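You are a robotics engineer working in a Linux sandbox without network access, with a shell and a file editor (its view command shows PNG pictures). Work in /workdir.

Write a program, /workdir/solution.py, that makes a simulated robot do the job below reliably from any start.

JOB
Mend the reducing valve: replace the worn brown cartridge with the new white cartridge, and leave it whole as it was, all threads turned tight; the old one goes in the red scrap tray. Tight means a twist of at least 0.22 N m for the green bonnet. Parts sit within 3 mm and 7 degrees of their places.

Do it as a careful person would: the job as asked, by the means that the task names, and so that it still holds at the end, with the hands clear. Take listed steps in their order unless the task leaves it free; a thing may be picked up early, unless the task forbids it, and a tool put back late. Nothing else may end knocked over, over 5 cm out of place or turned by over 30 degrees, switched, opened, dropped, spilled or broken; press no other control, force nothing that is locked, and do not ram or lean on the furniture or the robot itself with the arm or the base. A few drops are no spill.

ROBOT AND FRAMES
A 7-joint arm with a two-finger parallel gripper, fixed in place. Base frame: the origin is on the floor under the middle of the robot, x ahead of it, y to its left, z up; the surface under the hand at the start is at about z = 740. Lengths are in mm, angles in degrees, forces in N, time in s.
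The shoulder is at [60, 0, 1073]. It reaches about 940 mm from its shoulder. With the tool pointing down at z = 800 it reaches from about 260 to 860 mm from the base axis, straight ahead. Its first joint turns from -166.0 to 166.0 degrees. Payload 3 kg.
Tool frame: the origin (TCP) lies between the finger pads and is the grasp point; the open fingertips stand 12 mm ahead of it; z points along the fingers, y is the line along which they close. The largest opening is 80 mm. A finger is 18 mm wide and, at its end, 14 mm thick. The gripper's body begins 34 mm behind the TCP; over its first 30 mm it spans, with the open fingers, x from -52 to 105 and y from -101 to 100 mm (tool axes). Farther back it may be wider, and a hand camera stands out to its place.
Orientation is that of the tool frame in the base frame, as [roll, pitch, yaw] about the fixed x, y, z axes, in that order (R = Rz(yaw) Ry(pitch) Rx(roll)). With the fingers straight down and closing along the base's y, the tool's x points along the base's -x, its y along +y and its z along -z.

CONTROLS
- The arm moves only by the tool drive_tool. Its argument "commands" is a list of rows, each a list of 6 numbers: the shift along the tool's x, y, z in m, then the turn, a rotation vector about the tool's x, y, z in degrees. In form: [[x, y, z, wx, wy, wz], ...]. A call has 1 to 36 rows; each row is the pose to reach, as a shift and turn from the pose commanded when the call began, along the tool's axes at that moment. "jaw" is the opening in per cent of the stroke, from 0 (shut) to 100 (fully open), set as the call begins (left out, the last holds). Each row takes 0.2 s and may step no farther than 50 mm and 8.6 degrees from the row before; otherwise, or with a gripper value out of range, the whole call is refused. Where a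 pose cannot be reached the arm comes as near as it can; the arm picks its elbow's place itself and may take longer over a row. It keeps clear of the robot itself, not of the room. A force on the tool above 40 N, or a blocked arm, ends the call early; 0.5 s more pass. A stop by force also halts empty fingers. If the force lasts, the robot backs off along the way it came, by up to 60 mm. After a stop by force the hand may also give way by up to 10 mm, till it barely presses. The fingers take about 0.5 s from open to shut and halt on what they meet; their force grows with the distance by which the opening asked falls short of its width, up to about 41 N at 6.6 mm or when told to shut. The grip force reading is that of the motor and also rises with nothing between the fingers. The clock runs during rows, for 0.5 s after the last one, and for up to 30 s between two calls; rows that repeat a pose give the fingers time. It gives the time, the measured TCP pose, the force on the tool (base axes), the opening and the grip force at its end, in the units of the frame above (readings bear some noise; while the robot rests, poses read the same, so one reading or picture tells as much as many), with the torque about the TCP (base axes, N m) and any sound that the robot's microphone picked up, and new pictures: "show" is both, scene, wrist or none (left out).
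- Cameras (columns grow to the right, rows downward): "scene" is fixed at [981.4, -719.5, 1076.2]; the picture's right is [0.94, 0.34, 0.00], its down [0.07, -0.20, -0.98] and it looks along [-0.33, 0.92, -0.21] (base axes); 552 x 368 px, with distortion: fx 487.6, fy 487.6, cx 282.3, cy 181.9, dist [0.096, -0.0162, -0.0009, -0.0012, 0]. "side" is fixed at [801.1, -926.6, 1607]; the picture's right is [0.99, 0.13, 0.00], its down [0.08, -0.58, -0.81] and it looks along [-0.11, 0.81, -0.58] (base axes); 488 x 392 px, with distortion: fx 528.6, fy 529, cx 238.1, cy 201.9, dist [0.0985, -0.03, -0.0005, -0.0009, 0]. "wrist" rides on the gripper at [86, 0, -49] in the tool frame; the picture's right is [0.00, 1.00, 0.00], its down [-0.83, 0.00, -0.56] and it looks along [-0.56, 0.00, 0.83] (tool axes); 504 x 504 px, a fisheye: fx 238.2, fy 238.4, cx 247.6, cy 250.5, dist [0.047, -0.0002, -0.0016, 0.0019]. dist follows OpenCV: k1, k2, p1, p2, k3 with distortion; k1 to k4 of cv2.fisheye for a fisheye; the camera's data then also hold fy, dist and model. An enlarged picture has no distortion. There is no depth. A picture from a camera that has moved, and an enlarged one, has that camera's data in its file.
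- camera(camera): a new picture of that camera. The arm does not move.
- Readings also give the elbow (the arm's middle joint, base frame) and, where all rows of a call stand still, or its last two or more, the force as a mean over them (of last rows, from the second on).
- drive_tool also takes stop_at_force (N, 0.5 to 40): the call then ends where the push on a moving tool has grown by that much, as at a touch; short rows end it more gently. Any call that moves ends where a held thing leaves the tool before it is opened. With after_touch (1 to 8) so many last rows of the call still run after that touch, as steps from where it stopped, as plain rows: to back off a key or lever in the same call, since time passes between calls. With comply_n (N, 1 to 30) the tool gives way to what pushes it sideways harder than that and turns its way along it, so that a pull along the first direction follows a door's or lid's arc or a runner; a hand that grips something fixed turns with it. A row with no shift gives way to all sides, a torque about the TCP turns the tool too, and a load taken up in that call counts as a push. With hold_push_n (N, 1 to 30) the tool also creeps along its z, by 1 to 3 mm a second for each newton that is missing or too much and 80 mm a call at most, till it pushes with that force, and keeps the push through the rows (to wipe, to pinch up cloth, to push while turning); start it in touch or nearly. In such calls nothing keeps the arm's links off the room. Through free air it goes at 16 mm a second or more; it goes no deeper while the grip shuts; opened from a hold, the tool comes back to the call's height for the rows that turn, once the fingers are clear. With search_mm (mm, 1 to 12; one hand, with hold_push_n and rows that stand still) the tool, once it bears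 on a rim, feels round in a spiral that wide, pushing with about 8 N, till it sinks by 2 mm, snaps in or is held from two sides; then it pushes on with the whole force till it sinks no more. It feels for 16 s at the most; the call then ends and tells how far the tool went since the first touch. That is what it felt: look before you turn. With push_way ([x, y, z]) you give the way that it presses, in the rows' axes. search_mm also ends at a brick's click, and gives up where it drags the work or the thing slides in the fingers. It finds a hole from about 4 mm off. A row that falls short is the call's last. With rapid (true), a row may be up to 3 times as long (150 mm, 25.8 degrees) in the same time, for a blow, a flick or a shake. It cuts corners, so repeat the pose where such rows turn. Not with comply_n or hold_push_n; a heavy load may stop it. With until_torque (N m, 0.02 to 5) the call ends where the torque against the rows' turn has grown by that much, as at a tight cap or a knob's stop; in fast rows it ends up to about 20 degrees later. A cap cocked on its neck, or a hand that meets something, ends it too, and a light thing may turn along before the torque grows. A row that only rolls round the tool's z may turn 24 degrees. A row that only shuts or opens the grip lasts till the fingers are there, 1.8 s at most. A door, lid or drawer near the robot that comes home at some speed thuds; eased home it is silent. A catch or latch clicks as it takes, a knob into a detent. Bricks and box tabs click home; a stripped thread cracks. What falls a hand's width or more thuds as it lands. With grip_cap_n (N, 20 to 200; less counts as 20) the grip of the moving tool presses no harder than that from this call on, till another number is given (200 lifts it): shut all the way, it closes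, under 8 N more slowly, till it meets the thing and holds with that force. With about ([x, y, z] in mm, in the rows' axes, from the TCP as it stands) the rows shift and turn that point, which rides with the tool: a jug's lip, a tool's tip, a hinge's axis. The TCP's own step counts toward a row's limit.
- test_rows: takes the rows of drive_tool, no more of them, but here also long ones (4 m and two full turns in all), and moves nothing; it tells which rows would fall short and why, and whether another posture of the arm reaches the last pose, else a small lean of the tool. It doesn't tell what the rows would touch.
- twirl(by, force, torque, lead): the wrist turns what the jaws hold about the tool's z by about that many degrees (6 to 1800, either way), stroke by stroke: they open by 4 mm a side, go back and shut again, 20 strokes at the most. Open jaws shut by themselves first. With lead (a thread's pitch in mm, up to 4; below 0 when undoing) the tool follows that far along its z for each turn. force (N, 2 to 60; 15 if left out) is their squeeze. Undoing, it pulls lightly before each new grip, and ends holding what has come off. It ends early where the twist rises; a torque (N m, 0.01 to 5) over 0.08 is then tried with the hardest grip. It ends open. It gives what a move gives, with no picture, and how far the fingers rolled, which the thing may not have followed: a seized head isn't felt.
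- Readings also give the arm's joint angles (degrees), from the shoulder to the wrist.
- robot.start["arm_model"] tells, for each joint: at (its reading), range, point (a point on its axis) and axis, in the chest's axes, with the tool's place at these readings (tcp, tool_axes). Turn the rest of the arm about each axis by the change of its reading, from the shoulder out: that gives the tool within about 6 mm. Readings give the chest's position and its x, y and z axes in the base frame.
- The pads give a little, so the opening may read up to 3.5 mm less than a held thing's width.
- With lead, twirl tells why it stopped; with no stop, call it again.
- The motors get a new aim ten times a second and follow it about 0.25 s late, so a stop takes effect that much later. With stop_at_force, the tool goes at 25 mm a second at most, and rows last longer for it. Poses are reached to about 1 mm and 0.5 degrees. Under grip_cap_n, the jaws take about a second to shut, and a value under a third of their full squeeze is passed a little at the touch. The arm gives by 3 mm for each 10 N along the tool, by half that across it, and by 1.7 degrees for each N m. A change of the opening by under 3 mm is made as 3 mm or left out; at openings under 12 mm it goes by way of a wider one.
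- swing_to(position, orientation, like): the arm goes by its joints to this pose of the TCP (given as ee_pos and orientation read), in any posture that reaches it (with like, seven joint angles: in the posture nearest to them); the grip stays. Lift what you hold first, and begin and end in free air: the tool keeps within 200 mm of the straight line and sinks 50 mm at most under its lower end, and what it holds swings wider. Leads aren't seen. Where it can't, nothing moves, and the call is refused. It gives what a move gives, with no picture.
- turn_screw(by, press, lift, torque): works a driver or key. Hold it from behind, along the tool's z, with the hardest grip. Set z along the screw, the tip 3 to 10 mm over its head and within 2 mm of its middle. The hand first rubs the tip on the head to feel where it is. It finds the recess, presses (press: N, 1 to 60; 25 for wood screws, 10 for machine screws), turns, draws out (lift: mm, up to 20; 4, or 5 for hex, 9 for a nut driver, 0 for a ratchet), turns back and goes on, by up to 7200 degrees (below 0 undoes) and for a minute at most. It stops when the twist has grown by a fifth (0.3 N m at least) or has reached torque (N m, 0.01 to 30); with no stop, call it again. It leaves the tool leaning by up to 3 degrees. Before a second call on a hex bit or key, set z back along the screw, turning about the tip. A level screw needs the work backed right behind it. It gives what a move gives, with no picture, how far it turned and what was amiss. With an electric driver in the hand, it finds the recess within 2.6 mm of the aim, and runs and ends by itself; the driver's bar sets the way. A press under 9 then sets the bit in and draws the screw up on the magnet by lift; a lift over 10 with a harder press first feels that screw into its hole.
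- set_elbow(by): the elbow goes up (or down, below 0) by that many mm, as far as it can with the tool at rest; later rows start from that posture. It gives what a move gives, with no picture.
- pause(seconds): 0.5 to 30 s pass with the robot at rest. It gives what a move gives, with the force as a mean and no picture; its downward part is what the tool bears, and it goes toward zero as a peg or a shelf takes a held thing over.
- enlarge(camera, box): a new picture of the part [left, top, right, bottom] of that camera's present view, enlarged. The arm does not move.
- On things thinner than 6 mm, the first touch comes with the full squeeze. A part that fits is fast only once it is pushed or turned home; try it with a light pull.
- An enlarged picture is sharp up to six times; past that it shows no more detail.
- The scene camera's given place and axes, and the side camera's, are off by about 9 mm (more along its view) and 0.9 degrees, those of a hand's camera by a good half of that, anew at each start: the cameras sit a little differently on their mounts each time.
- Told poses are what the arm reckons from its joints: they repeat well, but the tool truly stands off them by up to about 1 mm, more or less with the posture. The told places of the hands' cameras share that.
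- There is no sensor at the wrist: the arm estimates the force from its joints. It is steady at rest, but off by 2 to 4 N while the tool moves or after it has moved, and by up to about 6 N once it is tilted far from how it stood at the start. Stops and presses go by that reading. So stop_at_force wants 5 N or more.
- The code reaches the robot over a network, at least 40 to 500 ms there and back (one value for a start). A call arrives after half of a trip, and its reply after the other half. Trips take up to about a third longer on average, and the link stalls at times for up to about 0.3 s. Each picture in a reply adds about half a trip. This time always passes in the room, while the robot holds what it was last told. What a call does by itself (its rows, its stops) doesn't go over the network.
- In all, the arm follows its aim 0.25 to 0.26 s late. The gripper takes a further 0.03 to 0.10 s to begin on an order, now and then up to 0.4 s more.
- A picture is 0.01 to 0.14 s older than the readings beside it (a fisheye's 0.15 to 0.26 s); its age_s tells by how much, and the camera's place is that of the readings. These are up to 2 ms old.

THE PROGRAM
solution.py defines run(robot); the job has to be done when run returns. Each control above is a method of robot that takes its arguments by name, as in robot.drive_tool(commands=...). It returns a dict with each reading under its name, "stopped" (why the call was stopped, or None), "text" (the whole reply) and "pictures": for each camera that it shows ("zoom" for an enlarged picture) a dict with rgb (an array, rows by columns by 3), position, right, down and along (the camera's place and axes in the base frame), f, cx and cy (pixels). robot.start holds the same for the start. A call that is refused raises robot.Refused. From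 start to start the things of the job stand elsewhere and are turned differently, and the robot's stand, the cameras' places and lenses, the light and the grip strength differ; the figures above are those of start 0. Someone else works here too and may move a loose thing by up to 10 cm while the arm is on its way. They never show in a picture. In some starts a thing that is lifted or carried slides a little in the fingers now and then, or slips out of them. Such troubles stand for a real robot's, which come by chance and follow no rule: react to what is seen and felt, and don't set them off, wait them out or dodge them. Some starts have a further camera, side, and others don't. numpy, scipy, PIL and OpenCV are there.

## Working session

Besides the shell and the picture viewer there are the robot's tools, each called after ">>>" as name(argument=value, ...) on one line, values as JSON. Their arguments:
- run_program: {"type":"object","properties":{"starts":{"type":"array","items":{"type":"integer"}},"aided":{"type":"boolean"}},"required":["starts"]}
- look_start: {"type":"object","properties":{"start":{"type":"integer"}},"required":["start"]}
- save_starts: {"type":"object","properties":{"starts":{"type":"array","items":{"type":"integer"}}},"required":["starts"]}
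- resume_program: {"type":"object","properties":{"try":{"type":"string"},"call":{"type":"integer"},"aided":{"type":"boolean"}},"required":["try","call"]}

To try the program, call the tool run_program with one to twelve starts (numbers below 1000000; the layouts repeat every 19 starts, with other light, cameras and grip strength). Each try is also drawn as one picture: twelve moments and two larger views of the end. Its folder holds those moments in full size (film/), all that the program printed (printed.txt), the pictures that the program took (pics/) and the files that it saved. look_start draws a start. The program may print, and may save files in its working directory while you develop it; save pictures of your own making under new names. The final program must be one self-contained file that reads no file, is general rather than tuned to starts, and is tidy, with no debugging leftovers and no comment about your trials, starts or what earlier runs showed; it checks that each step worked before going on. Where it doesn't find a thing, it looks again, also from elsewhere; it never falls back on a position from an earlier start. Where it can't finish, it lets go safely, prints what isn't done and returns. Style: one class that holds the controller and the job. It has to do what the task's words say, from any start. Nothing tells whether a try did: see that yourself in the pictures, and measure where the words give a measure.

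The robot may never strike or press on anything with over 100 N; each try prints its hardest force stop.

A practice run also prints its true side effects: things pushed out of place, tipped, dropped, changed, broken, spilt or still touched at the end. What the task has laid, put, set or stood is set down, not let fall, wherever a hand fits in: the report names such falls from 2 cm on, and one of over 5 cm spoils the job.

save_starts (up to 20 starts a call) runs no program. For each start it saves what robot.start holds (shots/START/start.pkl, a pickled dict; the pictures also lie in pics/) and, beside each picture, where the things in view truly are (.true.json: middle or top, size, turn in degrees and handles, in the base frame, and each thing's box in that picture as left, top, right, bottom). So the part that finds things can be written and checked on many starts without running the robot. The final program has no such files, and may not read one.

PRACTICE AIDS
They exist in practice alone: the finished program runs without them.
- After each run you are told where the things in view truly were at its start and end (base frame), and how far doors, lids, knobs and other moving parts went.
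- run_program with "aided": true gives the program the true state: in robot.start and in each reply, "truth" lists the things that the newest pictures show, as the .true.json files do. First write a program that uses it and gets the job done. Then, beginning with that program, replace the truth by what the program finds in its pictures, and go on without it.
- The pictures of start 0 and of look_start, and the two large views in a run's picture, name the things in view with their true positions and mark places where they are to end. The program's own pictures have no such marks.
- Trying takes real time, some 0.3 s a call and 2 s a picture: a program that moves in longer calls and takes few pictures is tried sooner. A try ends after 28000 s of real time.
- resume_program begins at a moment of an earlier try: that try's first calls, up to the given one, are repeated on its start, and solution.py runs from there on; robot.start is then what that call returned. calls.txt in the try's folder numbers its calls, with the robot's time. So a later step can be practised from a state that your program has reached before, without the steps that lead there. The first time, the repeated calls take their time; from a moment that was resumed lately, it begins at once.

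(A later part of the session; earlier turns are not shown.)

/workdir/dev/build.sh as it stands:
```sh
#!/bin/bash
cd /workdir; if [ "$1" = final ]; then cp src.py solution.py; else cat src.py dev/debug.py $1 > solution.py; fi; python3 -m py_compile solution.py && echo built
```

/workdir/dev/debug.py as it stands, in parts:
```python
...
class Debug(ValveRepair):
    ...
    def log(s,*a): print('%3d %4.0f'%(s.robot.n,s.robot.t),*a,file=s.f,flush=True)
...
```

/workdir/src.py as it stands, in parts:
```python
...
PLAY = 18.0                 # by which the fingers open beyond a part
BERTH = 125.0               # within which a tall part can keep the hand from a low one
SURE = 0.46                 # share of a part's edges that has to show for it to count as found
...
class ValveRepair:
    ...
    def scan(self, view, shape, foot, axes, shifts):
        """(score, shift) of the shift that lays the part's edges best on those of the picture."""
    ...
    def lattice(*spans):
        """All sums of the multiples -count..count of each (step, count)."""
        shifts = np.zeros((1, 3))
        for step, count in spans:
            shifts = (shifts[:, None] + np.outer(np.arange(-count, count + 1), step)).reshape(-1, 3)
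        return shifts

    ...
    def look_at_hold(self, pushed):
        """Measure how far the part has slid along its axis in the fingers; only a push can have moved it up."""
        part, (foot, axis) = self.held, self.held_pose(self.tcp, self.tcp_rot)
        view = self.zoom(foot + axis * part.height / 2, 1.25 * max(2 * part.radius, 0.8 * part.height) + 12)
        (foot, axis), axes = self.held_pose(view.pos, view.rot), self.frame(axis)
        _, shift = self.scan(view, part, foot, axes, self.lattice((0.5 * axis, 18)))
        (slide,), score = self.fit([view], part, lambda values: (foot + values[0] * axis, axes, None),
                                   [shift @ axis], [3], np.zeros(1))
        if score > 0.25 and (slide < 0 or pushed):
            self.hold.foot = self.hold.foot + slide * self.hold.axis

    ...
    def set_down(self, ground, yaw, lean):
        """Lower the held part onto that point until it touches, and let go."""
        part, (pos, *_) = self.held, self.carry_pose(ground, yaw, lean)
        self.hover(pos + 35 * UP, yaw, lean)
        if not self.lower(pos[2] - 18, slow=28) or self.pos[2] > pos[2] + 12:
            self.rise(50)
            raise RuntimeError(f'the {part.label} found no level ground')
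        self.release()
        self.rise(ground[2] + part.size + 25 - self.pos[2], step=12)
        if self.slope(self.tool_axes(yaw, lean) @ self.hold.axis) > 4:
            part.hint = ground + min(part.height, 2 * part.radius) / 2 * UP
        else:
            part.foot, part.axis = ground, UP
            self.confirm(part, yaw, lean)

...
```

```bash
cd /workdir; cp src.py dev/src_v2h.py
cat > dev/seq.sh <<'EOF'
#!/bin/bash
for d in /workdir/runs/$1_*; do echo "${d##*/}: $(grep -E ' (PICK|PARK|SEAT|FIND|PRESS|SURVEY|LET_GO) ?' $d/log.txt | awk '{print $3 ":" $4}' | sed 's/PICK/P/; s/PARK:/k/; s/SEAT/S/; s/FIND/F/; s/PRESS/Pr/' | tr '\n' ' ' | sed 's/F:new P:knob k P:scale k P:bonnet k P:cup k P:spring k P:slip k P:worn/APART/; s/P:slip S:slip F:slip P:spring S:spring F:spring P:cup S:cup F:cup P:bonnet S:bonnet F:bonnet P:scale S:scale F:scale P:knob S:knob F:knob Pr:knob/REST/')"; done
EOF
chmod +x dev/seq.sh; dev/seq.sh 039
for d in runs/039_*; do echo -n "${d:5}: "; awk '/SEAT knob/{f=1} /FIND/{f=0} f&&/drive/{print}' $d/log.txt | sed -E "s/.*\} [0-9]+ \[([^]]*)\].*gap [0-9.]+ [0-9.]+ /\1 /; s/in row [0-9]+: the force on the tool changed[^[]*//; s/in row.*limit//" | tr '\n' '|';  awk '/SEAT knob/{f=1} f&&/ pose knob/{print; exit}' $d/log.txt | sed -E 's/.*true//; s/ERR.*//' | tr '\n' ' ';  awk '/PRESS knob/{f=1} f&&/drive/{print}' $d/log.txt | sed -E "s/.*force': ([0-9]+)\} [0-9]+ \[[^,]*,[^,]*, ([^]]*)\].*gap [0-9.]+ [0-9.]+ /\1:\2 /; s/in row [0-9]+: the force on the tool changed[^[]*//; s/in row.*limit//" | tr '\n' '|'; echo; done; grep -h "passed its limit" runs/039*/log.txt | cut -c1-220; awk '/PULL_OFF worn/{f=1} /PICK new/{f=0} f' runs/039_start101/log.txt | sed -E "s/ q \[.*//; s/ +/ /g" | cut -c1-200
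```

```text
039_start100: APART P:new k P:new S:new F:new Pr:new REST 
039_start101: APART P:new S:new F:new Pr:new REST 
039_start102: APART P:new k P:new S:new F:new Pr:new REST 
039_start103: APART P:new S:new F:new Pr:new REST 
039_start104: APART P:new S:new F:new Pr:new REST 
039_start105: APART P:new S:new F:new Pr:new P:slip F:slip SURVEY: REST 
039_start106: APART P:new S:new F:new Pr:new REST 
039_start95: APART P:new k P:new S:new F:new Pr:new REST 
039_start96: F:new P:knob k P:scale k P:bonnet k P:cup k P:spring LET_GO: F:spring P:spring k P:slip k P:worn P:new S:new F:new Pr:new P:slip S:slip F:slip P:spring S:spring LET_GO: F:spring P:spring k F:spring P:spring k F:spring P:spring S:spring F:spring P:cup S:cup F:cup P:bonnet S:bonnet F:bonnet P:scale S:scale F:scale P:knob S:knob F:knob Pr:knob 
039_start97: APART P:new LET_GO: F:new P:new k P:new S:new LET_GO: F:new SURVEY: P:new k F:new P:new k P:new S:new F:new Pr:new REST 
039_start98: APART P:new S:new F:new Pr:new REST 
039_start99: APART P:new S:new F:new Pr:new REST 
039_start100:  [734. 242. 904.] tilt 0  28:935.0 ['heard: snap']|
039_start101:  [644. 431. 904.] tilt 0  28:936.4  ['heard: snap']|
039_start102:  [712. 198. 904.] tilt 0  28:935.2 ['heard: snap']|
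039_start103:  [644. 221. 904.] tilt 0  28:934.5 ['heard: snap']|
039_start104:  [565. 172. 904.] tilt 0  28:935.0 ['heard: snap']|
039_start105:  [669. 294. 904.] tilt 0  28:935.2 ['heard: snap']|
039_start106:  [712. 182. 904.] tilt 0  28:935.4 ['heard: snap']|
039_start95:  [762. 157. 904.] tilt 0  28:935.3 ['heard: snap']|
039_start96:  [754. 218. 904.] tilt 0  28:935.1 ['heard: snap']|
039_start97:  [657. 165. 904.] tilt 0  28:935.3 ['heard: snap']|
039_start98:  [584. 192. 904.] tilt 0  28:934.7 ['heard: snap']|
039_start99:  [526. 252. 904.] tilt 0  28:935.2 ['heard: snap']|
195  441    drive {'stop_at_force': 28} 22 [713.9, 198.1, 842.2] [-180.0, 0.2, -118.0] F [1.1, 0.1, 0.3] M [-0.16, 0.07, -0.05] gap 35.0 0.4 in row 21: the force on the tool passed its limit at 40 N (the read []
140 310 PULL_OFF worn
142 315 locate body 1 [644. 431.4 750.6] shift [ 0. -0.9 0. ] score 0.69 true [644. 431. 749.] tilt 0 ERR [0. 0.4 1.6]
142 315 PICK worn
142 315 take worn [644. 432.2 852.6] rating 12.0 room 12.0 yaw 82 lean 0 w 13.0 open 33 sq 1 pr 1
146 321 grip worn True 12.7 31.3 F [0.9, -0.9, 1.9] off [ 0.3 0.1 -0.2]
146 321 holds [ 0.1 0. 47.8] [ 0. 0. -1.] lean 0 True
148 327 SCRAP
150 331 SET_DOWN [446.7 538.5 754.6] 99.3 0.0
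152 337 drive {'stop_at_force': 7.0} 22 [447.6, 540.4, 814.5] [-179.8, 0.0, -81.0] F [-0.9, 1.1, 2.5] M [-0.15, 0.07, 0.03] gap 12.3 30.7 in row 4: the force on the tool changed by as much as was aske
153 339 !! in set_down RuntimeError the worn cartridge found no level ground
153 339 !! in scrap RuntimeError the worn cartridge found no level ground
153 339 SCRAP
155 343 SET_DOWN [447.1 538.3 754.6] 99.3 0.0
157 349 drive {'stop_at_force': 7.0} 22 [447.3, 539.5, 814.4] [179.9, 0.0, -80.6] F [1.3, 1.2, 1.1] M [-0.27, 0.29, 0.01] gap 12.3 31.4 in row 4: the force on the tool changed by as much as was asked;
161 354 locate worn 1 [447.1 536.8 754.6] shift [-0. -1.5 -0. ] score 0.69 true [447. 536. 753.] tilt 0 ERR [0.1 0.8 1.6]
```

```bash
cd /workdir; awk '/PULL_OFF worn/{f=1} /PICK new/{f=0} f' runs/038_start88/log.txt | sed -E "s/ q \[.*//; s/ +/ /g" | cut -c1-200; for d in runs/02[89]* runs/03[689]*; do echo -n "$(awk '/SCRAP/{f=1} /PICK/{f=0} f&&/drive/{print; exit}' $d/log.txt | sed -E "s/.*\} [0-9]+ \[[^,]*,[^,]*, ([^]]*)\].*/\1/") "; done; echo;  awk '/PICK new/{f=1} /PICK slip/{f=0} f' runs/039_start97/log.txt | sed -E "s/ q \[.*//; s/ +/ /g" | cut -c1-180
```

```text
140 300 PULL_OFF worn
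142 305 locate body 1 [702.9 194.5 749.2] shift [0.8 0.6 0. ] score 0.66 true [702. 194. 749.] tilt 0 ERR [0.9 0.5 0.2]
142 305 PICK worn
142 305 take worn [702.1 194. 851.2] rating 12.0 room 12.0 yaw 62 lean 0 w 13.0 open 33 sq 1 pr 1
146 312 grip worn True 13.0 30.5 F [-0.1, 1.0, 0.0] off [-0.2 0.2 -0.2]
146 312 holds [ 0.1 -0. 47.8] [ 0. 0. -1.] lean 0 True
148 317 SCRAP
149 321 drive {} 16 [443.3, 440.0, 938.7] [-180.0, 0.2, -46.0] F [0.1, 0.5, -0.3] M [-0.1, -0.03, 0.07] gap 0.0 23.2 in row 16: the held thing left the tool; the commanded pose is now ['heard: thud']
149 321 LET_GO
151 323 !! in scrap RuntimeError the worn cartridge slipped
151 323 FIND worn
151 323 EXAMINE worn [443.3 440. 775.2]
157 333 pose worn at [443.3 440. 775.2] -> [462.7 460.9 784.3] slope 157 head 28 score 0.13 true [563. 322. 737.] tilt 71 ERR [-91.3 143.7 -2.7] cpu 5.8
157 333 SURVEY
164 352 sightings worn [567.5 310. 780.4] [692.5 185. 835.4] [722.5 220. 780.4] [737.5 167.5 780.4] true [563. 322. 737.] tilt 71
164 352 EXAMINE worn [567.5 310. 780.4]
170 366 pose worn at [567.5 310. 780.4] -> [581.2 304.1 762.7] slope 71 head 133 score 0.66 true [563. 322. 737.] tilt 71 ERR [ 1.4 0.1 12. ] cpu 6.6
170 366 PICK worn
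172 377 locate worn 1 [580.4 304.4 762.7] shift [-0.7 0.3 -0. ] score 0.64 true [563. 322. 737.] tilt 71 ERR [ 0.7 0.4 12. ]
172 377 take worn [549.5 337.7 787.1] rating 1.9 room 11.8 yaw 133 lean -35 w 13.0 open 33 sq 1 pr 0
176 387 grip worn True 12.7 30.0 F [-0.4, 0.8, 0.2] off [ 0. 0.2 -0.2]
176 387 holds [23.5 0. 46. ] [-0.6 -0. -0.8] lean 36 False
177 389 SCRAP
179 393 SET_DOWN [475.6 404.2 753.2] 89.2 35.0
181 402 drive {'stop_at_force': 7.0} 22 [475.7, 396.4, 804.5] [-179.8, 34.9, -90.7] F [1.3, -0.3, 2.7] M [-0.25, 0.15, 0.15] gap 12.7 30.4 in row 12: the force on the tool changed by as much as was as
185 407 locate worn 1 [475.7 404.3 753.2] shift [ 0.2 0.1 -0. ] score 0.69 true [476. 405. 753.] tilt 0 ERR [-0.3 -0.7 0.2]
801.0 800.7 801.0 801.2 800.3 800.6 846.9 800.9 800.1 799.6 801.2 801.8 801.7 800.3 801.5 801.5 800.2 801.0 807.3 800.8 800.8 800.3 802.0 801.7 801.3 801.2 801.6 800.0 801.8 801.5 801.3 801.5 800.8 802.1 801.1 800.3 802.0 938.7 801.6 801.6 800.7 801.2 800.4 800.9 800.8 814.5 801.0 800.1 800.7 807.1 802.0 801.0 809.4 801.4 801.8 801.9 
157 360 PICK new
159 367 locate new 1 [900.1 -25.2 749.2] shift [-1. 0.1 -0. ] score 0.73 true [900. -25. 749.] tilt 0 ERR [ 0.1 -0.2 0.2]
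159 367 take new [900.1 -25.2 797.2] rating 6.4 room 12.0 yaw 28 lean 28 w 13.0 open 48 sq 1 pr 1
164 376 grip new True 12.9 39.4 F [1.0, -2.4, -0.1] off [ 0.1 -0.5 0.2]
164 376 holds [22.5 0. 42.6] [-0.5 0. -0.9] lean 28 False
165 379 drive {} 7 [900.0, -25.0, 819.5] [179.9, 27.9, -151.8] F [1.9, -1.3, 0.0] M [0.41, 0.05, 0.4] gap 0.0 30.2 in row 7: the held thing left the tool; the commanded pose is now
165 379 LET_GO
167 381 !! in pick RuntimeError the new cartridge slipped
167 381 FIND new
167 381 EXAMINE new [900. -25. 775.2]
173 393 pose new at [900. -25. 775.2] -> [900.2 -23.8 748.5] slope 0 head 172 score 0.60 true [899. -24. 749.] tilt 0 ERR [ 1.2 0.2 -0.5] cpu 0.5
173 393 PICK new
175 400 locate new 1 [899.1 -24.1 749.2] shift [-1.1 -0.3 -0. ] score 0.73 true [899. -24. 749.] tilt 0 ERR [ 0.1 -0.1 0.2]
175 400 take new [899.1 -24.1 797.2] rating 6.5 room 12.0 yaw 43 lean 28 w 13.0 open 48 sq 1 pr 1
179 408 grip new True 12.9 38.7 F [2.7, -1.5, 0.4] off [-0. -0.3 0. ]
179 408 holds [22.3 0. 42.5] [-0.5 0. -0.9] lean 28 False
180 410 PARK
180 410 SET_DOWN [825. -75. 749.2] 39.4 28.0
182 417 drive {'stop_at_force': 7.0} 22 [824.9, -75.5, 797.1] [-179.9, 28.1, -140.3] F [3.2, -1.4, 1.3] M [0.2, 0.39, 0.31] gap 12.9 38.7 in row 13: the force on the tool changed b
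186 422 locate new 1 [825.4 -75.2 749.2] shift [ 0.4 -0.2 -0. ] score 0.76 true [825. -75. 749.] tilt 0 ERR [ 0.4 -0.2 0.2]
186 422 PICK new
188 425 locate new 1 [825.2 -75.7 749.2] shift [-0.2 -0.5 -0. ] score 0.70 true [825. -75. 749.] tilt 0 ERR [ 0.2 -0.7 0.2]
188 425 take new [825.2 -75.7 797.2] rating 12.0 room 12.0 yaw 39 lean 0 w 13.0 open 33 sq 1 pr 1
192 433 grip new True 12.9 38.7 F [1.6, -1.9, -0.4] off [-0. -0.5 -0.4]
192 433 holds [-0.3 0. 47.6] [ 0. 0. -1.] lean 0 True
193 435 SEAT new
194 437 drive {} 19 [824.1, -75.0, 893.4] [-180.0, 0.0, -140.8] F [1.3, -1.2, -0.4] M [0.27, 0.05, 0.19] gap 0.0 30.0 in row 7: the held thing left the tool; the commanded pose is 
194 437 LET_GO
196 440 !! in seat RuntimeError the new cartridge slipped
196 440 FIND new
196 440 EXAMINE new [824.1 -75. 775.2]
202 451 pose new at [824.1 -75. 775.2] -> [ 871.3 -100.5 785.4] slope 135 head -179 score 0.16 true [ 869. -103. 727.] tilt 123 ERR [-16.1 2.3 17.6] cpu 7.1
202 451 SURVEY
209 475 sightings new [855. -97.5 780.4] [792.5 120. 780.4] [967.5 330. 780.4] [755. 92.5 835.4] true [ 869. -103. 727.] tilt 123
209 475 EXAMINE new [855. -97.5 780.4]
215 490 pose new at [855. -97.5 780.4] -> [851.1 -92.2 782.2] slope 123 head -31 score 0.65 true [ 869. -103. 727.] tilt 123 ERR [ 0.9 -0.4 21.9] cpu 7.4
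215 490 PICK new
217 501 locate new 1 [850.7 -91.7 782.2] shift [-0.4 0.5 0. ] score 0.72 true [ 869. -103. 727.] tilt 123 ERR [ 0.5 0. 21.9]
217 501 take new [852.9 -93. 780.6] rating -9.7 room 12.0 yaw 149 lean -20 w 29.0 open 49 sq 1 pr 0
221 513 grip new True 28.9 38.6 F [0.7, -2.5, 0.9] off [-0.2 0.4 0.4]
221 513 holds [-1.6 0. -1.8] [ 0.6 -0. 0.8] lean -143 False
222 515 PARK
222 515 SET_DOWN [ 787.5 -100. 749.2] -97.8 -56.0
224 527 drive {'stop_at_force': 7.0} 22 [784.5, -123.6, 769.3] [179.7, -56.2, 82.5] F [3.7, -3.3, 1.9] M [0.15, -0.01, 0.6] gap 28.9 38.8 in row 14: the force on the tool changed b
226 531 FIND new
226 531 EXAMINE new [ 787.5 -100. 771.7]
232 542 pose new at [ 787.5 -100. 771.7] -> [ 791.3 -129.9 762.4] slope 72 head 90 score 0.68 true [ 791. -105. 733.] tilt 72 ERR [ 0.3 -0.3 15.6] cpu 7.4
232 542 PICK new
234 555 locate new 1 [ 791.4 -129.1 762.4] shift [ 0.1 0.8 -0. ] score 0.75 true [ 791. -105. 733.] tilt 72 ERR [ 0.4 0.6 15.6]
234 555 take new [791.3 -83.5 777.5] rating 5.6 room 12.0 yaw 90 lean -50 w 13.0 open 33 sq 1 pr 1
238 566 grip new True 12.9 39.1 F [-1.7, 0.8, -1.4] off [-0.2 -0.1 0.4]
238 566 holds [17.4 -0. 44.8] [-0.4 -0. -0.9] lean 22 False
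239 569 PARK
239 569 SET_DOWN [825. -75. 749.2] 39.4 21.7
241 578 drive {'stop_at_force': 7.0} 22 [825.3, -75.9, 798.5] [179.9, 21.6, -140.4] F [1.3, -1.8, 0.9] M [0.35, 0.13, 0.37] gap 12.9 38.6 in row 12: the force on the tool changed b
245 583 locate new 1 [824.5 -75.7 749.2] shift [-0.5 -0.7 -0. ] score 0.76 true [824. -75. 749.] tilt 0 ERR [ 0.5 -0.7 0.2]
245 583 PICK new
247 586 locate new 1 [824.5 -75.7 749.2] shift [ 0. -0. -0.] score 0.74 true [824. -75. 749.] tilt 0 ERR [ 0.5 -0.7 0.2]
247 586 take new [824.5 -75.7 797.2] rating 12.0 room 12.0 yaw 39 lean 0 w 13.0 open 33 sq 1 pr 1
251 594 grip new True 12.9 39.3 F [0.7, -0.8, 0.0] off [ 0.4 0. -0.1]
251 594 holds [ 0.3 0. 47.9] [ 0. 0. -1.] lean 0 True
252 596 SEAT new
254 600 locate body 1 [657.9 165.7 749.2] shift [0.3 0.4 0. ] score 0.44 true [657. 166. 749.] tilt 0 ERR [ 0.9 -0.3 0.2]
255 600 hold new [ 0.3 0. 47.9] -> [ 0.3 0. 48.6] score 0.54 gap 12.9 true [656. 165. 843.] tilt 0 ERR [ 2. 1.2 -1. ]
258 611 FIND new
258 611 EXAMINE new [657.6 165.3 829.2]
264 623 pose new at [657.6 165.3 829.2] -> [659. 165.8 803.2] slope 0 head 29 score 0.64 true [658. 166. 803.] tilt 0 ERR [ 1. -0.2 0.2] cpu 0.6
264 623 SECURE new
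264 623 PRESS new
268 635 drive {'stop_at_force': 28} 21 [656.8, 164.9, 842.4] [-180.0, -0.2, -119.6] F [-3.1, -2.7, 4.4] M [0.2, 0.08, 0.26] gap 34.8 0.1 in row 19: the force on the tool changed by
273 648 drive {'stop_at_force': 34} 20 [658.0, 165.0, 842.4] [-179.9, -0.1, -29.3] F [1.3, -1.6, 3.3] M [0.2, 0.16, 0.09] gap 35.1 0.4 in row 19: the force on the tool changed by a
```

```bash
cd /workdir; python3 - <<'EOF'
s=open('src.py').read()
def rep(a,b):
    global s
    assert s.count(a)==1,(a,s.count(a)); s=s.replace(a,b)
rep("self.scan(view, part, foot, axes, self.lattice((0.5 * axis, 18)))","self.scan(view, part, foot, axes, np.outer(np.arange(-SLIDE, 9, 0.5), axis))")
rep("or self.pos[2] > pos[2] + 12:","or self.pos[2] > pos[2] + SLIDE:")
rep("BERTH = 125.0 ","SLIDE = 16.0                # by which a part can slide down in the fingers and still be held\nBERTH = 125.0 ")
open('src.py','w').write(s)
EOF
awk 'length>120' src.py; dev/build.sh
```

```text
built
```

>>> run_program(starts=[107,108,109,110,111,112,113,114,115,116,117,118], aided=true)

```text
start 107: the program ran to its end; ended at 775 s after 364 calls; force stops 0; side effects: none; picture: runs/040_start107/film.png
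truly, at the start (base frame, mm): reducing valve body middle [702.0, 194.0, 788.0], turned -75.0 degrees; white cartridge middle [803.0, -10.0, 775.0], turned 9.0 degrees; yellow scale ring middle [702.0, 194.0, 898.0], turned -75.0 degrees; green bonnet middle [702.0, 194.0, 864.0], turned -75.0 degrees; red setting knob middle [702.0, 194.0, 913.0], turned -75.0 degrees; red scrap tray top [474.0, 404.0, 753.0], turned -44.0 degrees; red scrap tray middle [474.0, 404.0, 764.0], turned -44.0 degrees
truly, at the end (base frame, mm): reducing valve body middle [702.0, 194.0, 788.0], turned -75.0 degrees; white cartridge middle [703.0, 195.0, 829.0], turned 22.0 degrees; yellow scale ring middle [703.0, 194.0, 898.0], turned -74.0 degrees; green bonnet middle [702.0, 194.0, 864.0], turned -140.0 degrees; red setting knob middle [702.0, 194.0, 913.0], turned -74.0 degrees; worn brown cartridge middle [474.0, 405.0, 779.0], turned -47.0 degrees; red scrap tray top [474.0, 404.0, 753.0], turned -44.0 degrees; grey kitting board middle [735.0, 284.0, 744.0], turned -44.0 degrees; leaflet middle [701.0, 538.0, 882.0], turned -44.0 degrees; red scrap tray middle [474.0, 404.0, 764.0], turned -44.0 degrees
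Done: the new cartridge is in, the valve is whole and tight, and the worn one is in the tray.

start 108: the program ran to its end; ended at 792 s after 386 calls; force stops 0; side effects: none; picture: runs/040_start108/film.png
truly, at the start (base frame, mm): reducing valve body middle [709.0, 205.0, 788.0], turned -53.0 degrees; white cartridge middle [853.0, 111.0, 775.0], turned 24.0 degrees; yellow scale ring middle [709.0, 205.0, 898.0], turned -53.0 degrees; green bonnet middle [709.0, 205.0, 864.0], turned -53.0 degrees; red setting knob middle [709.0, 205.0, 913.0], turned -53.0 degrees; red scrap tray top [491.0, 414.0, 753.0], turned -47.0 degrees; red scrap tray middle [491.0, 414.0, 764.0], turned -47.0 degrees
truly, at the end (base frame, mm): reducing valve body middle [709.0, 205.0, 788.0], turned -53.0 degrees; white cartridge middle [710.0, 205.0, 829.0], turned 19.0 degrees; yellow scale ring middle [710.0, 206.0, 898.0], turned -33.0 degrees; green bonnet middle [709.0, 205.0, 864.0], turned -118.0 degrees; red setting knob middle [709.0, 205.0, 913.0], turned -50.0 degrees; worn brown cartridge middle [474.0, 438.0, 772.0], turned 66.0 degrees; red scrap tray top [489.0, 416.0, 753.0], turned -47.0 degrees; grey kitting board middle [745.0, 281.0, 744.0], turned -47.0 degrees; leaflet middle [725.0, 535.0, 882.0], turned -47.0 degrees; red scrap tray middle [489.0, 416.0, 764.0], turned -47.0 degrees
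Setback: the worn cartridge slipped.
Done: the new cartridge is in, the valve is whole and tight, and the worn one is in the tray.

start 109: the program ran to its end; ended at 980 s after 421 calls; force stops 0; side effects: none; picture: runs/040_start109/film.png
truly, at the start (base frame, mm): reducing valve body middle [629.0, 142.0, 788.0], turned -41.0 degrees; white cartridge middle [836.0, 93.0, 775.0], turned -22.0 degrees; yellow scale ring middle [629.0, 142.0, 898.0], turned -41.0 degrees; green bonnet middle [629.0, 142.0, 864.0], turned -41.0 degrees; red setting knob middle [629.0, 142.0, 913.0], turned -41.0 degrees; red scrap tray top [470.0, 363.0, 753.0], turned -47.0 degrees
truly, at the end (base frame, mm): reducing valve body middle [629.0, 142.0, 788.0], turned -41.0 degrees; white cartridge middle [630.0, 142.0, 829.0], turned -16.0 degrees; yellow scale ring middle [629.0, 142.0, 898.0], turned -42.0 degrees; green bonnet middle [629.0, 142.0, 864.0], turned -109.0 degrees; red setting knob middle [629.0, 142.0, 913.0], turned -26.0 degrees; worn brown cartridge middle [469.0, 363.0, 779.0], turned -14.0 degrees; red scrap tray top [470.0, 363.0, 753.0], turned -47.0 degrees; grey kitting board middle [724.0, 232.0, 744.0], turned -47.0 degrees; red scrap tray middle [470.0, 363.0, 764.0], turned -47.0 degrees; leaflet middle [702.0, 486.0, 882.0], turned -47.0 degrees
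Setback: the spring is not at its place.
Setback: the spring slipped.
Done: the new cartridge is in, the valve is whole and tight, and the worn one is in the tray.

start 110: the program ran to its end; ended at 819 s after 390 calls; force stops 0; side effects: none; picture: runs/040_start110/film.png
truly, at the start (base frame, mm): reducing valve body middle [633.0, 269.0, 788.0], turned -77.0 degrees; white cartridge middle [717.0, 26.0, 775.0], turned 51.0 degrees; yellow scale ring middle [633.0, 269.0, 898.0], turned -77.0 degrees; green bonnet middle [633.0, 269.0, 864.0], turned -77.0 degrees; red setting knob middle [633.0, 269.0, 913.0], turned -77.0 degrees; red scrap tray top [456.0, 418.0, 753.0], turned -44.0 degrees
truly, at the end (base frame, mm): reducing valve body middle [633.0, 269.0, 788.0], turned -77.0 degrees; white cartridge middle [633.0, 269.0, 829.0], turned -155.0 degrees; yellow scale ring middle [633.0, 269.0, 898.0], turned -67.0 degrees; green bonnet middle [633.0, 269.0, 864.0], turned -153.0 degrees; red setting knob middle [633.0, 269.0, 913.0], turned 135.0 degrees; worn brown cartridge middle [456.0, 418.0, 779.0], turned -56.0 degrees; red scrap tray top [456.0, 418.0, 753.0], turned -44.0 degrees; grey kitting board middle [716.0, 299.0, 744.0], turned -44.0 degrees; leaflet middle [683.0, 552.0, 882.0], turned -44.0 degrees; red scrap tray middle [456.0, 418.0, 764.0], turned -44.0 degrees
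Setback: the new cartridge slipped.
Done: the new cartridge is in, the valve is whole and tight, and the worn one is in the tray.

start 111: the program ran to its end; ended at 774 s after 374 calls; force stops 0; side effects: none; picture: runs/040_start111/film.png
truly, at the start (base frame, mm): reducing valve body middle [667.0, 210.0, 788.0], turned -77.0 degrees; white cartridge middle [858.0, -72.0, 775.0], turned 75.0 degrees; yellow scale ring middle [667.0, 210.0, 898.0], turned -77.0 degrees; green bonnet middle [667.0, 210.0, 864.0], turned -77.0 degrees; red setting knob middle [667.0, 210.0, 913.0], turned -77.0 degrees; red scrap tray top [536.0, 390.0, 753.0], turned -48.0 degrees; red scrap tray middle [536.0, 390.0, 764.0], turned -48.0 degrees
truly, at the end (base frame, mm): reducing valve body middle [667.0, 210.0, 788.0], turned -77.0 degrees; white cartridge middle [668.0, 210.0, 829.0], turned 101.0 degrees; yellow scale ring middle [667.0, 210.0, 898.0], turned -125.0 degrees; green bonnet middle [667.0, 210.0, 864.0], turned -145.0 degrees; red setting knob middle [667.0, 210.0, 913.0], turned -78.0 degrees; worn brown cartridge middle [537.0, 393.0, 779.0], turned -55.0 degrees; red scrap tray top [536.0, 390.0, 753.0], turned -48.0 degrees; grey kitting board middle [787.0, 254.0, 744.0], turned -48.0 degrees; red scrap tray middle [536.0, 390.0, 764.0], turned -48.0 degrees; leaflet middle [771.0, 509.0, 882.0], turned -48.0 degrees
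Done: the new cartridge is in, the valve is whole and tight, and the worn one is in the tray.

start 112: the program ran to its end; ended at 934 s after 446 calls; force stops 0; side effects: none; picture: runs/040_start112/film.png
truly, at the start (base frame, mm): reducing valve body middle [682.0, 154.0, 788.0], turned -36.0 degrees; white cartridge middle [830.0, 205.0, 775.0], turned 154.0 degrees; yellow scale ring middle [682.0, 154.0, 898.0], turned -36.0 degrees; green bonnet middle [682.0, 154.0, 864.0], turned -36.0 degrees; red setting knob middle [682.0, 154.0, 913.0], turned -36.0 degrees; red scrap tray top [532.0, 389.0, 753.0], turned -41.0 degrees
truly, at the end (base frame, mm): reducing valve body middle [682.0, 154.0, 788.0], turned -36.0 degrees; white cartridge middle [683.0, 154.0, 829.0], turned -163.0 degrees; yellow scale ring middle [681.0, 154.0, 898.0], turned -15.0 degrees; green bonnet middle [682.0, 154.0, 864.0], turned -2.0 degrees; red setting knob middle [682.0, 154.0, 913.0], turned -38.0 degrees; worn brown cartridge middle [531.0, 392.0, 779.0], turned -10.0 degrees; red scrap tray top [532.0, 389.0, 753.0], turned -41.0 degrees; grey kitting board middle [797.0, 282.0, 744.0], turned -41.0 degrees; red scrap tray middle [532.0, 389.0, 764.0], turned -41.0 degrees; leaflet middle [752.0, 533.0, 882.0], turned -41.0 degrees
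Setback: the bonnet slipped.
Setback: the new cartridge slipped.
Done: the new cartridge is in, the valve is whole and tight, and the worn one is in the tray.

start 113: the program ran to its end; ended at 868 s after 399 calls; force stops 1, the hardest at 40 N; side effects: none; picture: runs/040_start113/film.png
truly, at the start (base frame, mm): reducing valve body middle [658.0, 261.0, 788.0], turned -47.0 degrees; white cartridge middle [730.0, 55.0, 775.0], turned -173.0 degrees; yellow scale ring middle [658.0, 261.0, 898.0], turned -47.0 degrees; green bonnet middle [658.0, 261.0, 864.0], turned -47.0 degrees; red setting knob middle [658.0, 261.0, 913.0], turned -47.0 degrees; red scrap tray top [446.0, 481.0, 753.0], turned -49.0 degrees; red scrap tray middle [446.0, 481.0, 764.0], turned -49.0 degrees; leaflet middle [684.0, 593.0, 882.0], turned -49.0 degrees; grey kitting board middle [694.0, 338.0, 744.0], turned -49.0 degrees
truly, at the end (base frame, mm): reducing valve body middle [658.0, 261.0, 788.0], turned -47.0 degrees; white cartridge middle [659.0, 261.0, 829.0], turned -154.0 degrees; yellow scale ring middle [658.0, 262.0, 898.0], turned -63.0 degrees; green bonnet middle [658.0, 261.0, 864.0], turned -121.0 degrees; red setting knob middle [658.0, 261.0, 913.0], turned -47.0 degrees; worn brown cartridge middle [445.0, 481.0, 779.0], turned -19.0 degrees; red scrap tray top [446.0, 481.0, 753.0], turned -49.0 degrees; grey kitting board middle [694.0, 338.0, 744.0], turned -49.0 degrees; leaflet middle [687.0, 596.0, 882.0], turned -49.0 degrees; red scrap tray middle [446.0, 481.0, 764.0], turned -49.0 degrees
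Setback: the arm was stopped on its way.
Done: the new cartridge is in, the valve is whole and tight, and the worn one is in the tray.

start 114: the program ran to its end; ended at 868 s after 403 calls; force stops 0; side effects: none; picture: runs/040_start114/film.png
truly, at the start (base frame, mm): reducing valve body middle [762.0, 156.0, 788.0], turned -39.0 degrees; white cartridge middle [910.0, -138.0, 775.0], turned -7.0 degrees; yellow scale ring middle [762.0, 156.0, 898.0], turned -39.0 degrees; green bonnet middle [762.0, 156.0, 864.0], turned -39.0 degrees; red setting knob middle [762.0, 156.0, 913.0], turned -39.0 degrees; red scrap tray top [547.0, 301.0, 753.0], turned -45.0 degrees; red scrap tray middle [547.0, 301.0, 764.0], turned -45.0 degrees
truly, at the end (base frame, mm): reducing valve body middle [762.0, 156.0, 788.0], turned -39.0 degrees; white cartridge middle [763.0, 156.0, 829.0], turned -53.0 degrees; yellow scale ring middle [762.0, 156.0, 898.0], turned 38.0 degrees; green bonnet middle [762.0, 156.0, 864.0], turned -111.0 degrees; red setting knob middle [762.0, 156.0, 913.0], turned -42.0 degrees; worn brown cartridge middle [548.0, 300.0, 779.0], turned -20.0 degrees; red scrap tray top [548.0, 301.0, 753.0], turned -45.0 degrees; grey kitting board middle [806.0, 178.0, 744.0], turned -45.0 degrees; leaflet middle [776.0, 432.0, 882.0], turned -45.0 degrees; red scrap tray middle [548.0, 301.0, 764.0], turned -45.0 degrees
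Setback: the scale ring is not at its place.
Done: the new cartridge is in, the valve is whole and tight, and the worn one is in the tray.

start 115: the program ran to its end; ended at 759 s after 381 calls; force stops 0; side effects: none; picture: runs/040_start115/film.png
truly, at the start (base frame, mm): reducing valve body middle [755.0, 218.0, 788.0], turned -78.0 degrees; white cartridge middle [812.0, 2.0, 775.0], turned -155.0 degrees; yellow scale ring middle [755.0, 218.0, 898.0], turned -78.0 degrees; green bonnet middle [755.0, 218.0, 864.0], turned -78.0 degrees; red setting knob middle [755.0, 218.0, 913.0], turned -78.0 degrees; red scrap tray top [553.0, 427.0, 753.0], turned -45.0 degrees; red scrap tray middle [553.0, 427.0, 764.0], turned -45.0 degrees
truly, at the end (base frame, mm): reducing valve body middle [755.0, 218.0, 788.0], turned -78.0 degrees; white cartridge middle [756.0, 218.0, 829.0], turned -137.0 degrees; yellow scale ring middle [756.0, 218.0, 898.0], turned -137.0 degrees; green bonnet middle [755.0, 218.0, 864.0], turned -151.0 degrees; red setting knob middle [755.0, 218.0, 913.0], turned -75.0 degrees; worn brown cartridge middle [554.0, 430.0, 779.0], turned -54.0 degrees; red scrap tray top [553.0, 427.0, 753.0], turned -45.0 degrees; grey kitting board middle [811.0, 302.0, 744.0], turned -45.0 degrees; leaflet middle [782.0, 556.0, 882.0], turned -45.0 degrees; red scrap tray middle [553.0, 427.0, 764.0], turned -45.0 degrees
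Done: the new cartridge is in, the valve is whole and tight, and the worn one is in the tray.

start 116: the program ran to its end; ended at 786 s after 390 calls; force stops 0; side effects: none; picture: runs/040_start116/film.png
truly, at the start (base frame, mm): reducing valve body middle [657.0, 166.0, 788.0], turned -63.0 degrees; white cartridge middle [900.0, -25.0, 775.0], turned -78.0 degrees; yellow scale ring middle [657.0, 166.0, 898.0], turned -63.0 degrees; green bonnet middle [657.0, 166.0, 864.0], turned -63.0 degrees; red setting knob middle [657.0, 166.0, 913.0], turned -63.0 degrees; red scrap tray top [505.0, 376.0, 753.0], turned -47.0 degrees; red scrap tray middle [505.0, 376.0, 764.0], turned -47.0 degrees
truly, at the end (base frame, mm): reducing valve body middle [657.0, 166.0, 788.0], turned -63.0 degrees; white cartridge middle [658.0, 166.0, 829.0], turned -2.0 degrees; yellow scale ring middle [658.0, 166.0, 898.0], turned -64.0 degrees; green bonnet middle [657.0, 166.0, 864.0], turned -129.0 degrees; red setting knob middle [657.0, 166.0, 913.0], turned -62.0 degrees; worn brown cartridge middle [505.0, 376.0, 779.0], turned -38.0 degrees; red scrap tray top [505.0, 376.0, 753.0], turned -47.0 degrees; grey kitting board middle [759.0, 244.0, 744.0], turned -47.0 degrees; red scrap tray middle [505.0, 376.0, 764.0], turned -47.0 degrees; leaflet middle [738.0, 499.0, 882.0], turned -47.0 degrees
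Done: the new cartridge is in, the valve is whole and tight, and the worn one is in the tray.

start 117: the program ran to its end; ended at 944 s after 433 calls; force stops 0; side effects: none; picture: runs/040_start117/film.png
truly, at the start (base frame, mm): reducing valve body middle [585.0, 192.0, 788.0], turned -32.0 degrees; white cartridge middle [730.0, -27.0, 775.0], turned -2.0 degrees; yellow scale ring middle [585.0, 192.0, 898.0], turned -32.0 degrees; green bonnet middle [585.0, 192.0, 864.0], turned -32.0 degrees; red setting knob middle [585.0, 192.0, 913.0], turned -32.0 degrees; red scrap tray top [440.0, 388.0, 753.0], turned -47.0 degrees
truly, at the end (base frame, mm): reducing valve body middle [585.0, 192.0, 788.0], turned -32.0 degrees; white cartridge middle [586.0, 192.0, 829.0], turned 20.0 degrees; yellow scale ring middle [584.0, 192.0, 898.0], turned -18.0 degrees; green bonnet middle [585.0, 192.0, 864.0], turned -98.0 degrees; red setting knob middle [585.0, 192.0, 913.0], turned -32.0 degrees; worn brown cartridge middle [439.0, 390.0, 779.0], turned -13.0 degrees; red scrap tray top [440.0, 388.0, 753.0], turned -47.0 degrees; grey kitting board middle [694.0, 255.0, 744.0], turned -47.0 degrees; red scrap tray middle [440.0, 388.0, 764.0], turned -47.0 degrees; leaflet middle [673.0, 510.0, 882.0], turned -47.0 degrees
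Setback: the worn cartridge slipped.
Setback: the slip ring is not at its place.
Setback: the spring slipped.
Done: the new cartridge is in, the valve is whole and tight, and the worn one is in the tray.

start 118: the program ran to its end; ended at 789 s after 402 calls; force stops 0; side effects: none; picture: runs/040_start118/film.png
truly, at the start (base frame, mm): reducing valve body middle [526.0, 252.0, 788.0], turned -57.0 degrees; white cartridge middle [733.0, 40.0, 775.0], turned 176.0 degrees; yellow scale ring middle [526.0, 252.0, 898.0], turned -57.0 degrees; green bonnet middle [526.0, 252.0, 864.0], turned -57.0 degrees; red setting knob middle [526.0, 252.0, 913.0], turned -57.0 degrees; red scrap tray top [390.0, 468.0, 753.0], turned -46.0 degrees
truly, at the end (base frame, mm): reducing valve body middle [526.0, 252.0, 788.0], turned -57.0 degrees; white cartridge middle [526.0, 252.0, 829.0], turned -127.0 degrees; yellow scale ring middle [525.0, 251.0, 898.0], turned -42.0 degrees; green bonnet middle [526.0, 252.0, 864.0], turned -133.0 degrees; red setting knob middle [526.0, 252.0, 913.0], turned -54.0 degrees; worn brown cartridge middle [391.0, 470.0, 779.0], turned -31.0 degrees; red scrap tray top [390.0, 468.0, 753.0], turned -46.0 degrees; grey kitting board middle [646.0, 340.0, 744.0], turned -46.0 degrees; red scrap tray middle [390.0, 468.0, 764.0], turned -46.0 degrees; leaflet middle [621.0, 594.0, 882.0], turned -46.0 degrees
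Done: the new cartridge is in, the valve is whole and tight, and the worn one is in the tray.
```

```bash
cd /workdir; dev/seq.sh 040; n=$(grep -n "passed its limit" runs/040_start113/log.txt | head -1 | cut -d: -f1); sed -n "$((n-14)),$((n+14))p" runs/040_start113/log.txt | sed -E "s/ +/ /g" | cut -c1-230; grep -h "MOVED" runs/040*/log.txt
```

```text
040_start107: APART P:new S:new F:new Pr:new REST 
040_start108: APART LET_GO: F:worn P:new k P:new S:new F:new Pr:new REST 
040_start109: APART P:new S:new F:new Pr:new P:slip S:slip F:slip P:spring F:spring SURVEY: P:spring S:spring LET_GO: F:spring P:spring S:spring F:spring P:cup S:cup F:cup P:bonnet S:bonnet F:bonnet P:scale S:scale F:scale P:knob S:knob F:knob Pr:knob 
040_start110: APART P:new LET_GO: F:new P:new k P:new S:new F:new Pr:new REST 
040_start111: APART P:new k P:new S:new F:new Pr:new REST 
040_start112: F:new P:knob k P:scale k P:bonnet LET_GO: F:bonnet P:bonnet k P:cup k P:spring k P:slip k P:worn P:new k LET_GO: F:new P:new k F:new P:new k F:new P:new k P:new S:new F:new Pr:new REST 
040_start113: F:new P:knob k P:scale k P:bonnet k P:cup k P:spring k P:slip k k P:worn P:new S:new F:new Pr:new REST 
040_start114: APART P:new k P:new S:new F:new Pr:new P:slip S:slip F:slip P:spring S:spring F:spring P:cup S:cup F:cup P:bonnet S:bonnet F:bonnet P:scale F:scale P:scale S:scale F:scale P:knob S:knob F:knob Pr:knob 
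040_start115: APART P:new S:new F:new Pr:new REST 
040_start116: APART P:new k P:new S:new F:new Pr:new REST 
040_start117: APART LET_GO: F:worn P:new S:new F:new Pr:new P:slip F:slip SURVEY: P:slip S:slip F:slip P:spring S:spring LET_GO: F:spring P:spring k F:spring P:spring k F:spring P:spring S:spring F:spring P:cup S:cup F:cup P:bonnet S:bonnet F:bonnet P:scale S:scale F:scale P:knob S:knob F:knob Pr:knob 
040_start118: APART P:new S:new F:new Pr:new REST 
135 304 holds [-0.4 -0. 29.3] [ 0. 0. -1.] lean 0 True
137 309 PARK
137 309 SET_DOWN [650. 87.5 749. ] 23.4 0.0
139 317 drive {'stop_at_force': 7.0} 22 [649.3, 87.2, 778.1] [179.8, 0.0, -156.3] F [-0.6, -1.6, 3.0] M [0.16, -0.14, 0.12] gap 23.0 41.0 in row 12: the force on the tool changed by as much as was asked; t []
143 322 locate spring 1 [647.8 86.9 749. ] shift [-2.2 -0.6 -0. ] score 0.77 true [649. 87. 749.] tilt 0 ERR [-1.2 -0.1 -0. ]
143 322 PULL_OFF slip
145 327 locate body 1 [656.6 260.9 749. ] shift [-0.9 -0.3 0. ] score 0.73 true [658. 261. 749.] tilt 0 ERR [-1.4 -0.1 0. ]
145 327 PICK slip
145 327 take slip [657.6 261.2 843.5] rating 12.0 room 12.0 yaw 69 lean 0 w 43.8 open 64 sq 1 pr 1
150 335 grip slip True 44.0 40.7 F [1.2, -1.9, 1.9] off [-0.2 0.3 -0.3] q [28.3, 35.1, -5.0, 103.8, 4.2, 41.1, -47.5]
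150 335 holds [ 0.2 -0. 13.2] [ 0. 0. -1.] lean 0 True
152 341 PARK
152 341 SET_DOWN [625. 450. 749.] 128.5 0.0
153 345 !! MOVED leaflet [684.0, 593.0, 882.0] -49.0 [687.0, 595.0, 882.0] -49.0
153 345 drive {} 18 [627.2, 452.5, 807.1] [-177.6, 0.2, -51.4] F [-0.8, 0.1, 2.4] M [-0.14, -0.25, -0.02] gap 44.0 40.7 in row 18: the force on the tool passed its limit at 40 N (the read []
153 345 !! in set_down RuntimeError the arm was stopped on its way
153 345 !! in park RuntimeError the arm was stopped on its way
153 345 PARK
153 345 SET_DOWN [475. 337.5 749. ] 129.1 0.0
155 352 drive {'stop_at_force': 7.0} 22 [475.2, 337.9, 762.3] [-179.9, 0.0, -50.9] F [0.4, -0.5, 2.7] M [0.04, 0.0, -0.08] gap 44.0 40.7 in row 11: the force on the tool changed by as much as was asked; t []
159 357 locate slip 1 [474.6 337.5 749. ] shift [-0.4 0. 0. ] score 0.75 true [475. 338. 749.] tilt 0 ERR [-0.4 -0.5 0. ]
159 357 PULL_OFF worn
161 362 locate body 1 [656.7 260.9 749. ] shift [-0.8 -0.3 0. ] score 0.68 true [658. 261. 749.] tilt 0 ERR [-1.3 -0.1 0. ]
161 362 PICK worn
161 362 take worn [657.6 261.2 851. ] rating 12.0 room 12.0 yaw 69 lean 0 w 13.0 open 33 sq 1 pr 1
166 371 grip worn True 13.0 41.0 F [0.2, 0.0, 2.3] off [-0.2 -0.2 -0.2] q [25.1, 34.2, -1.7, 103.9, 1.2, 41.8, -45.8]
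166 371 holds [-0.3 -0. 47.8] [ 0. 0. -1.] lean 0 True
168 376 SCRAP
170 380 SET_DOWN [445.7 482.2 753. ] 96.3 0.0
147  313 !! MOVED red scrap tray [491.0, 414.0, 764.0] -47.0 [489.0, 416.0, 764.0] -47.0
153  345 !! MOVED leaflet [684.0, 593.0, 882.0] -49.0 [687.0, 595.0, 882.0] -49.0
```

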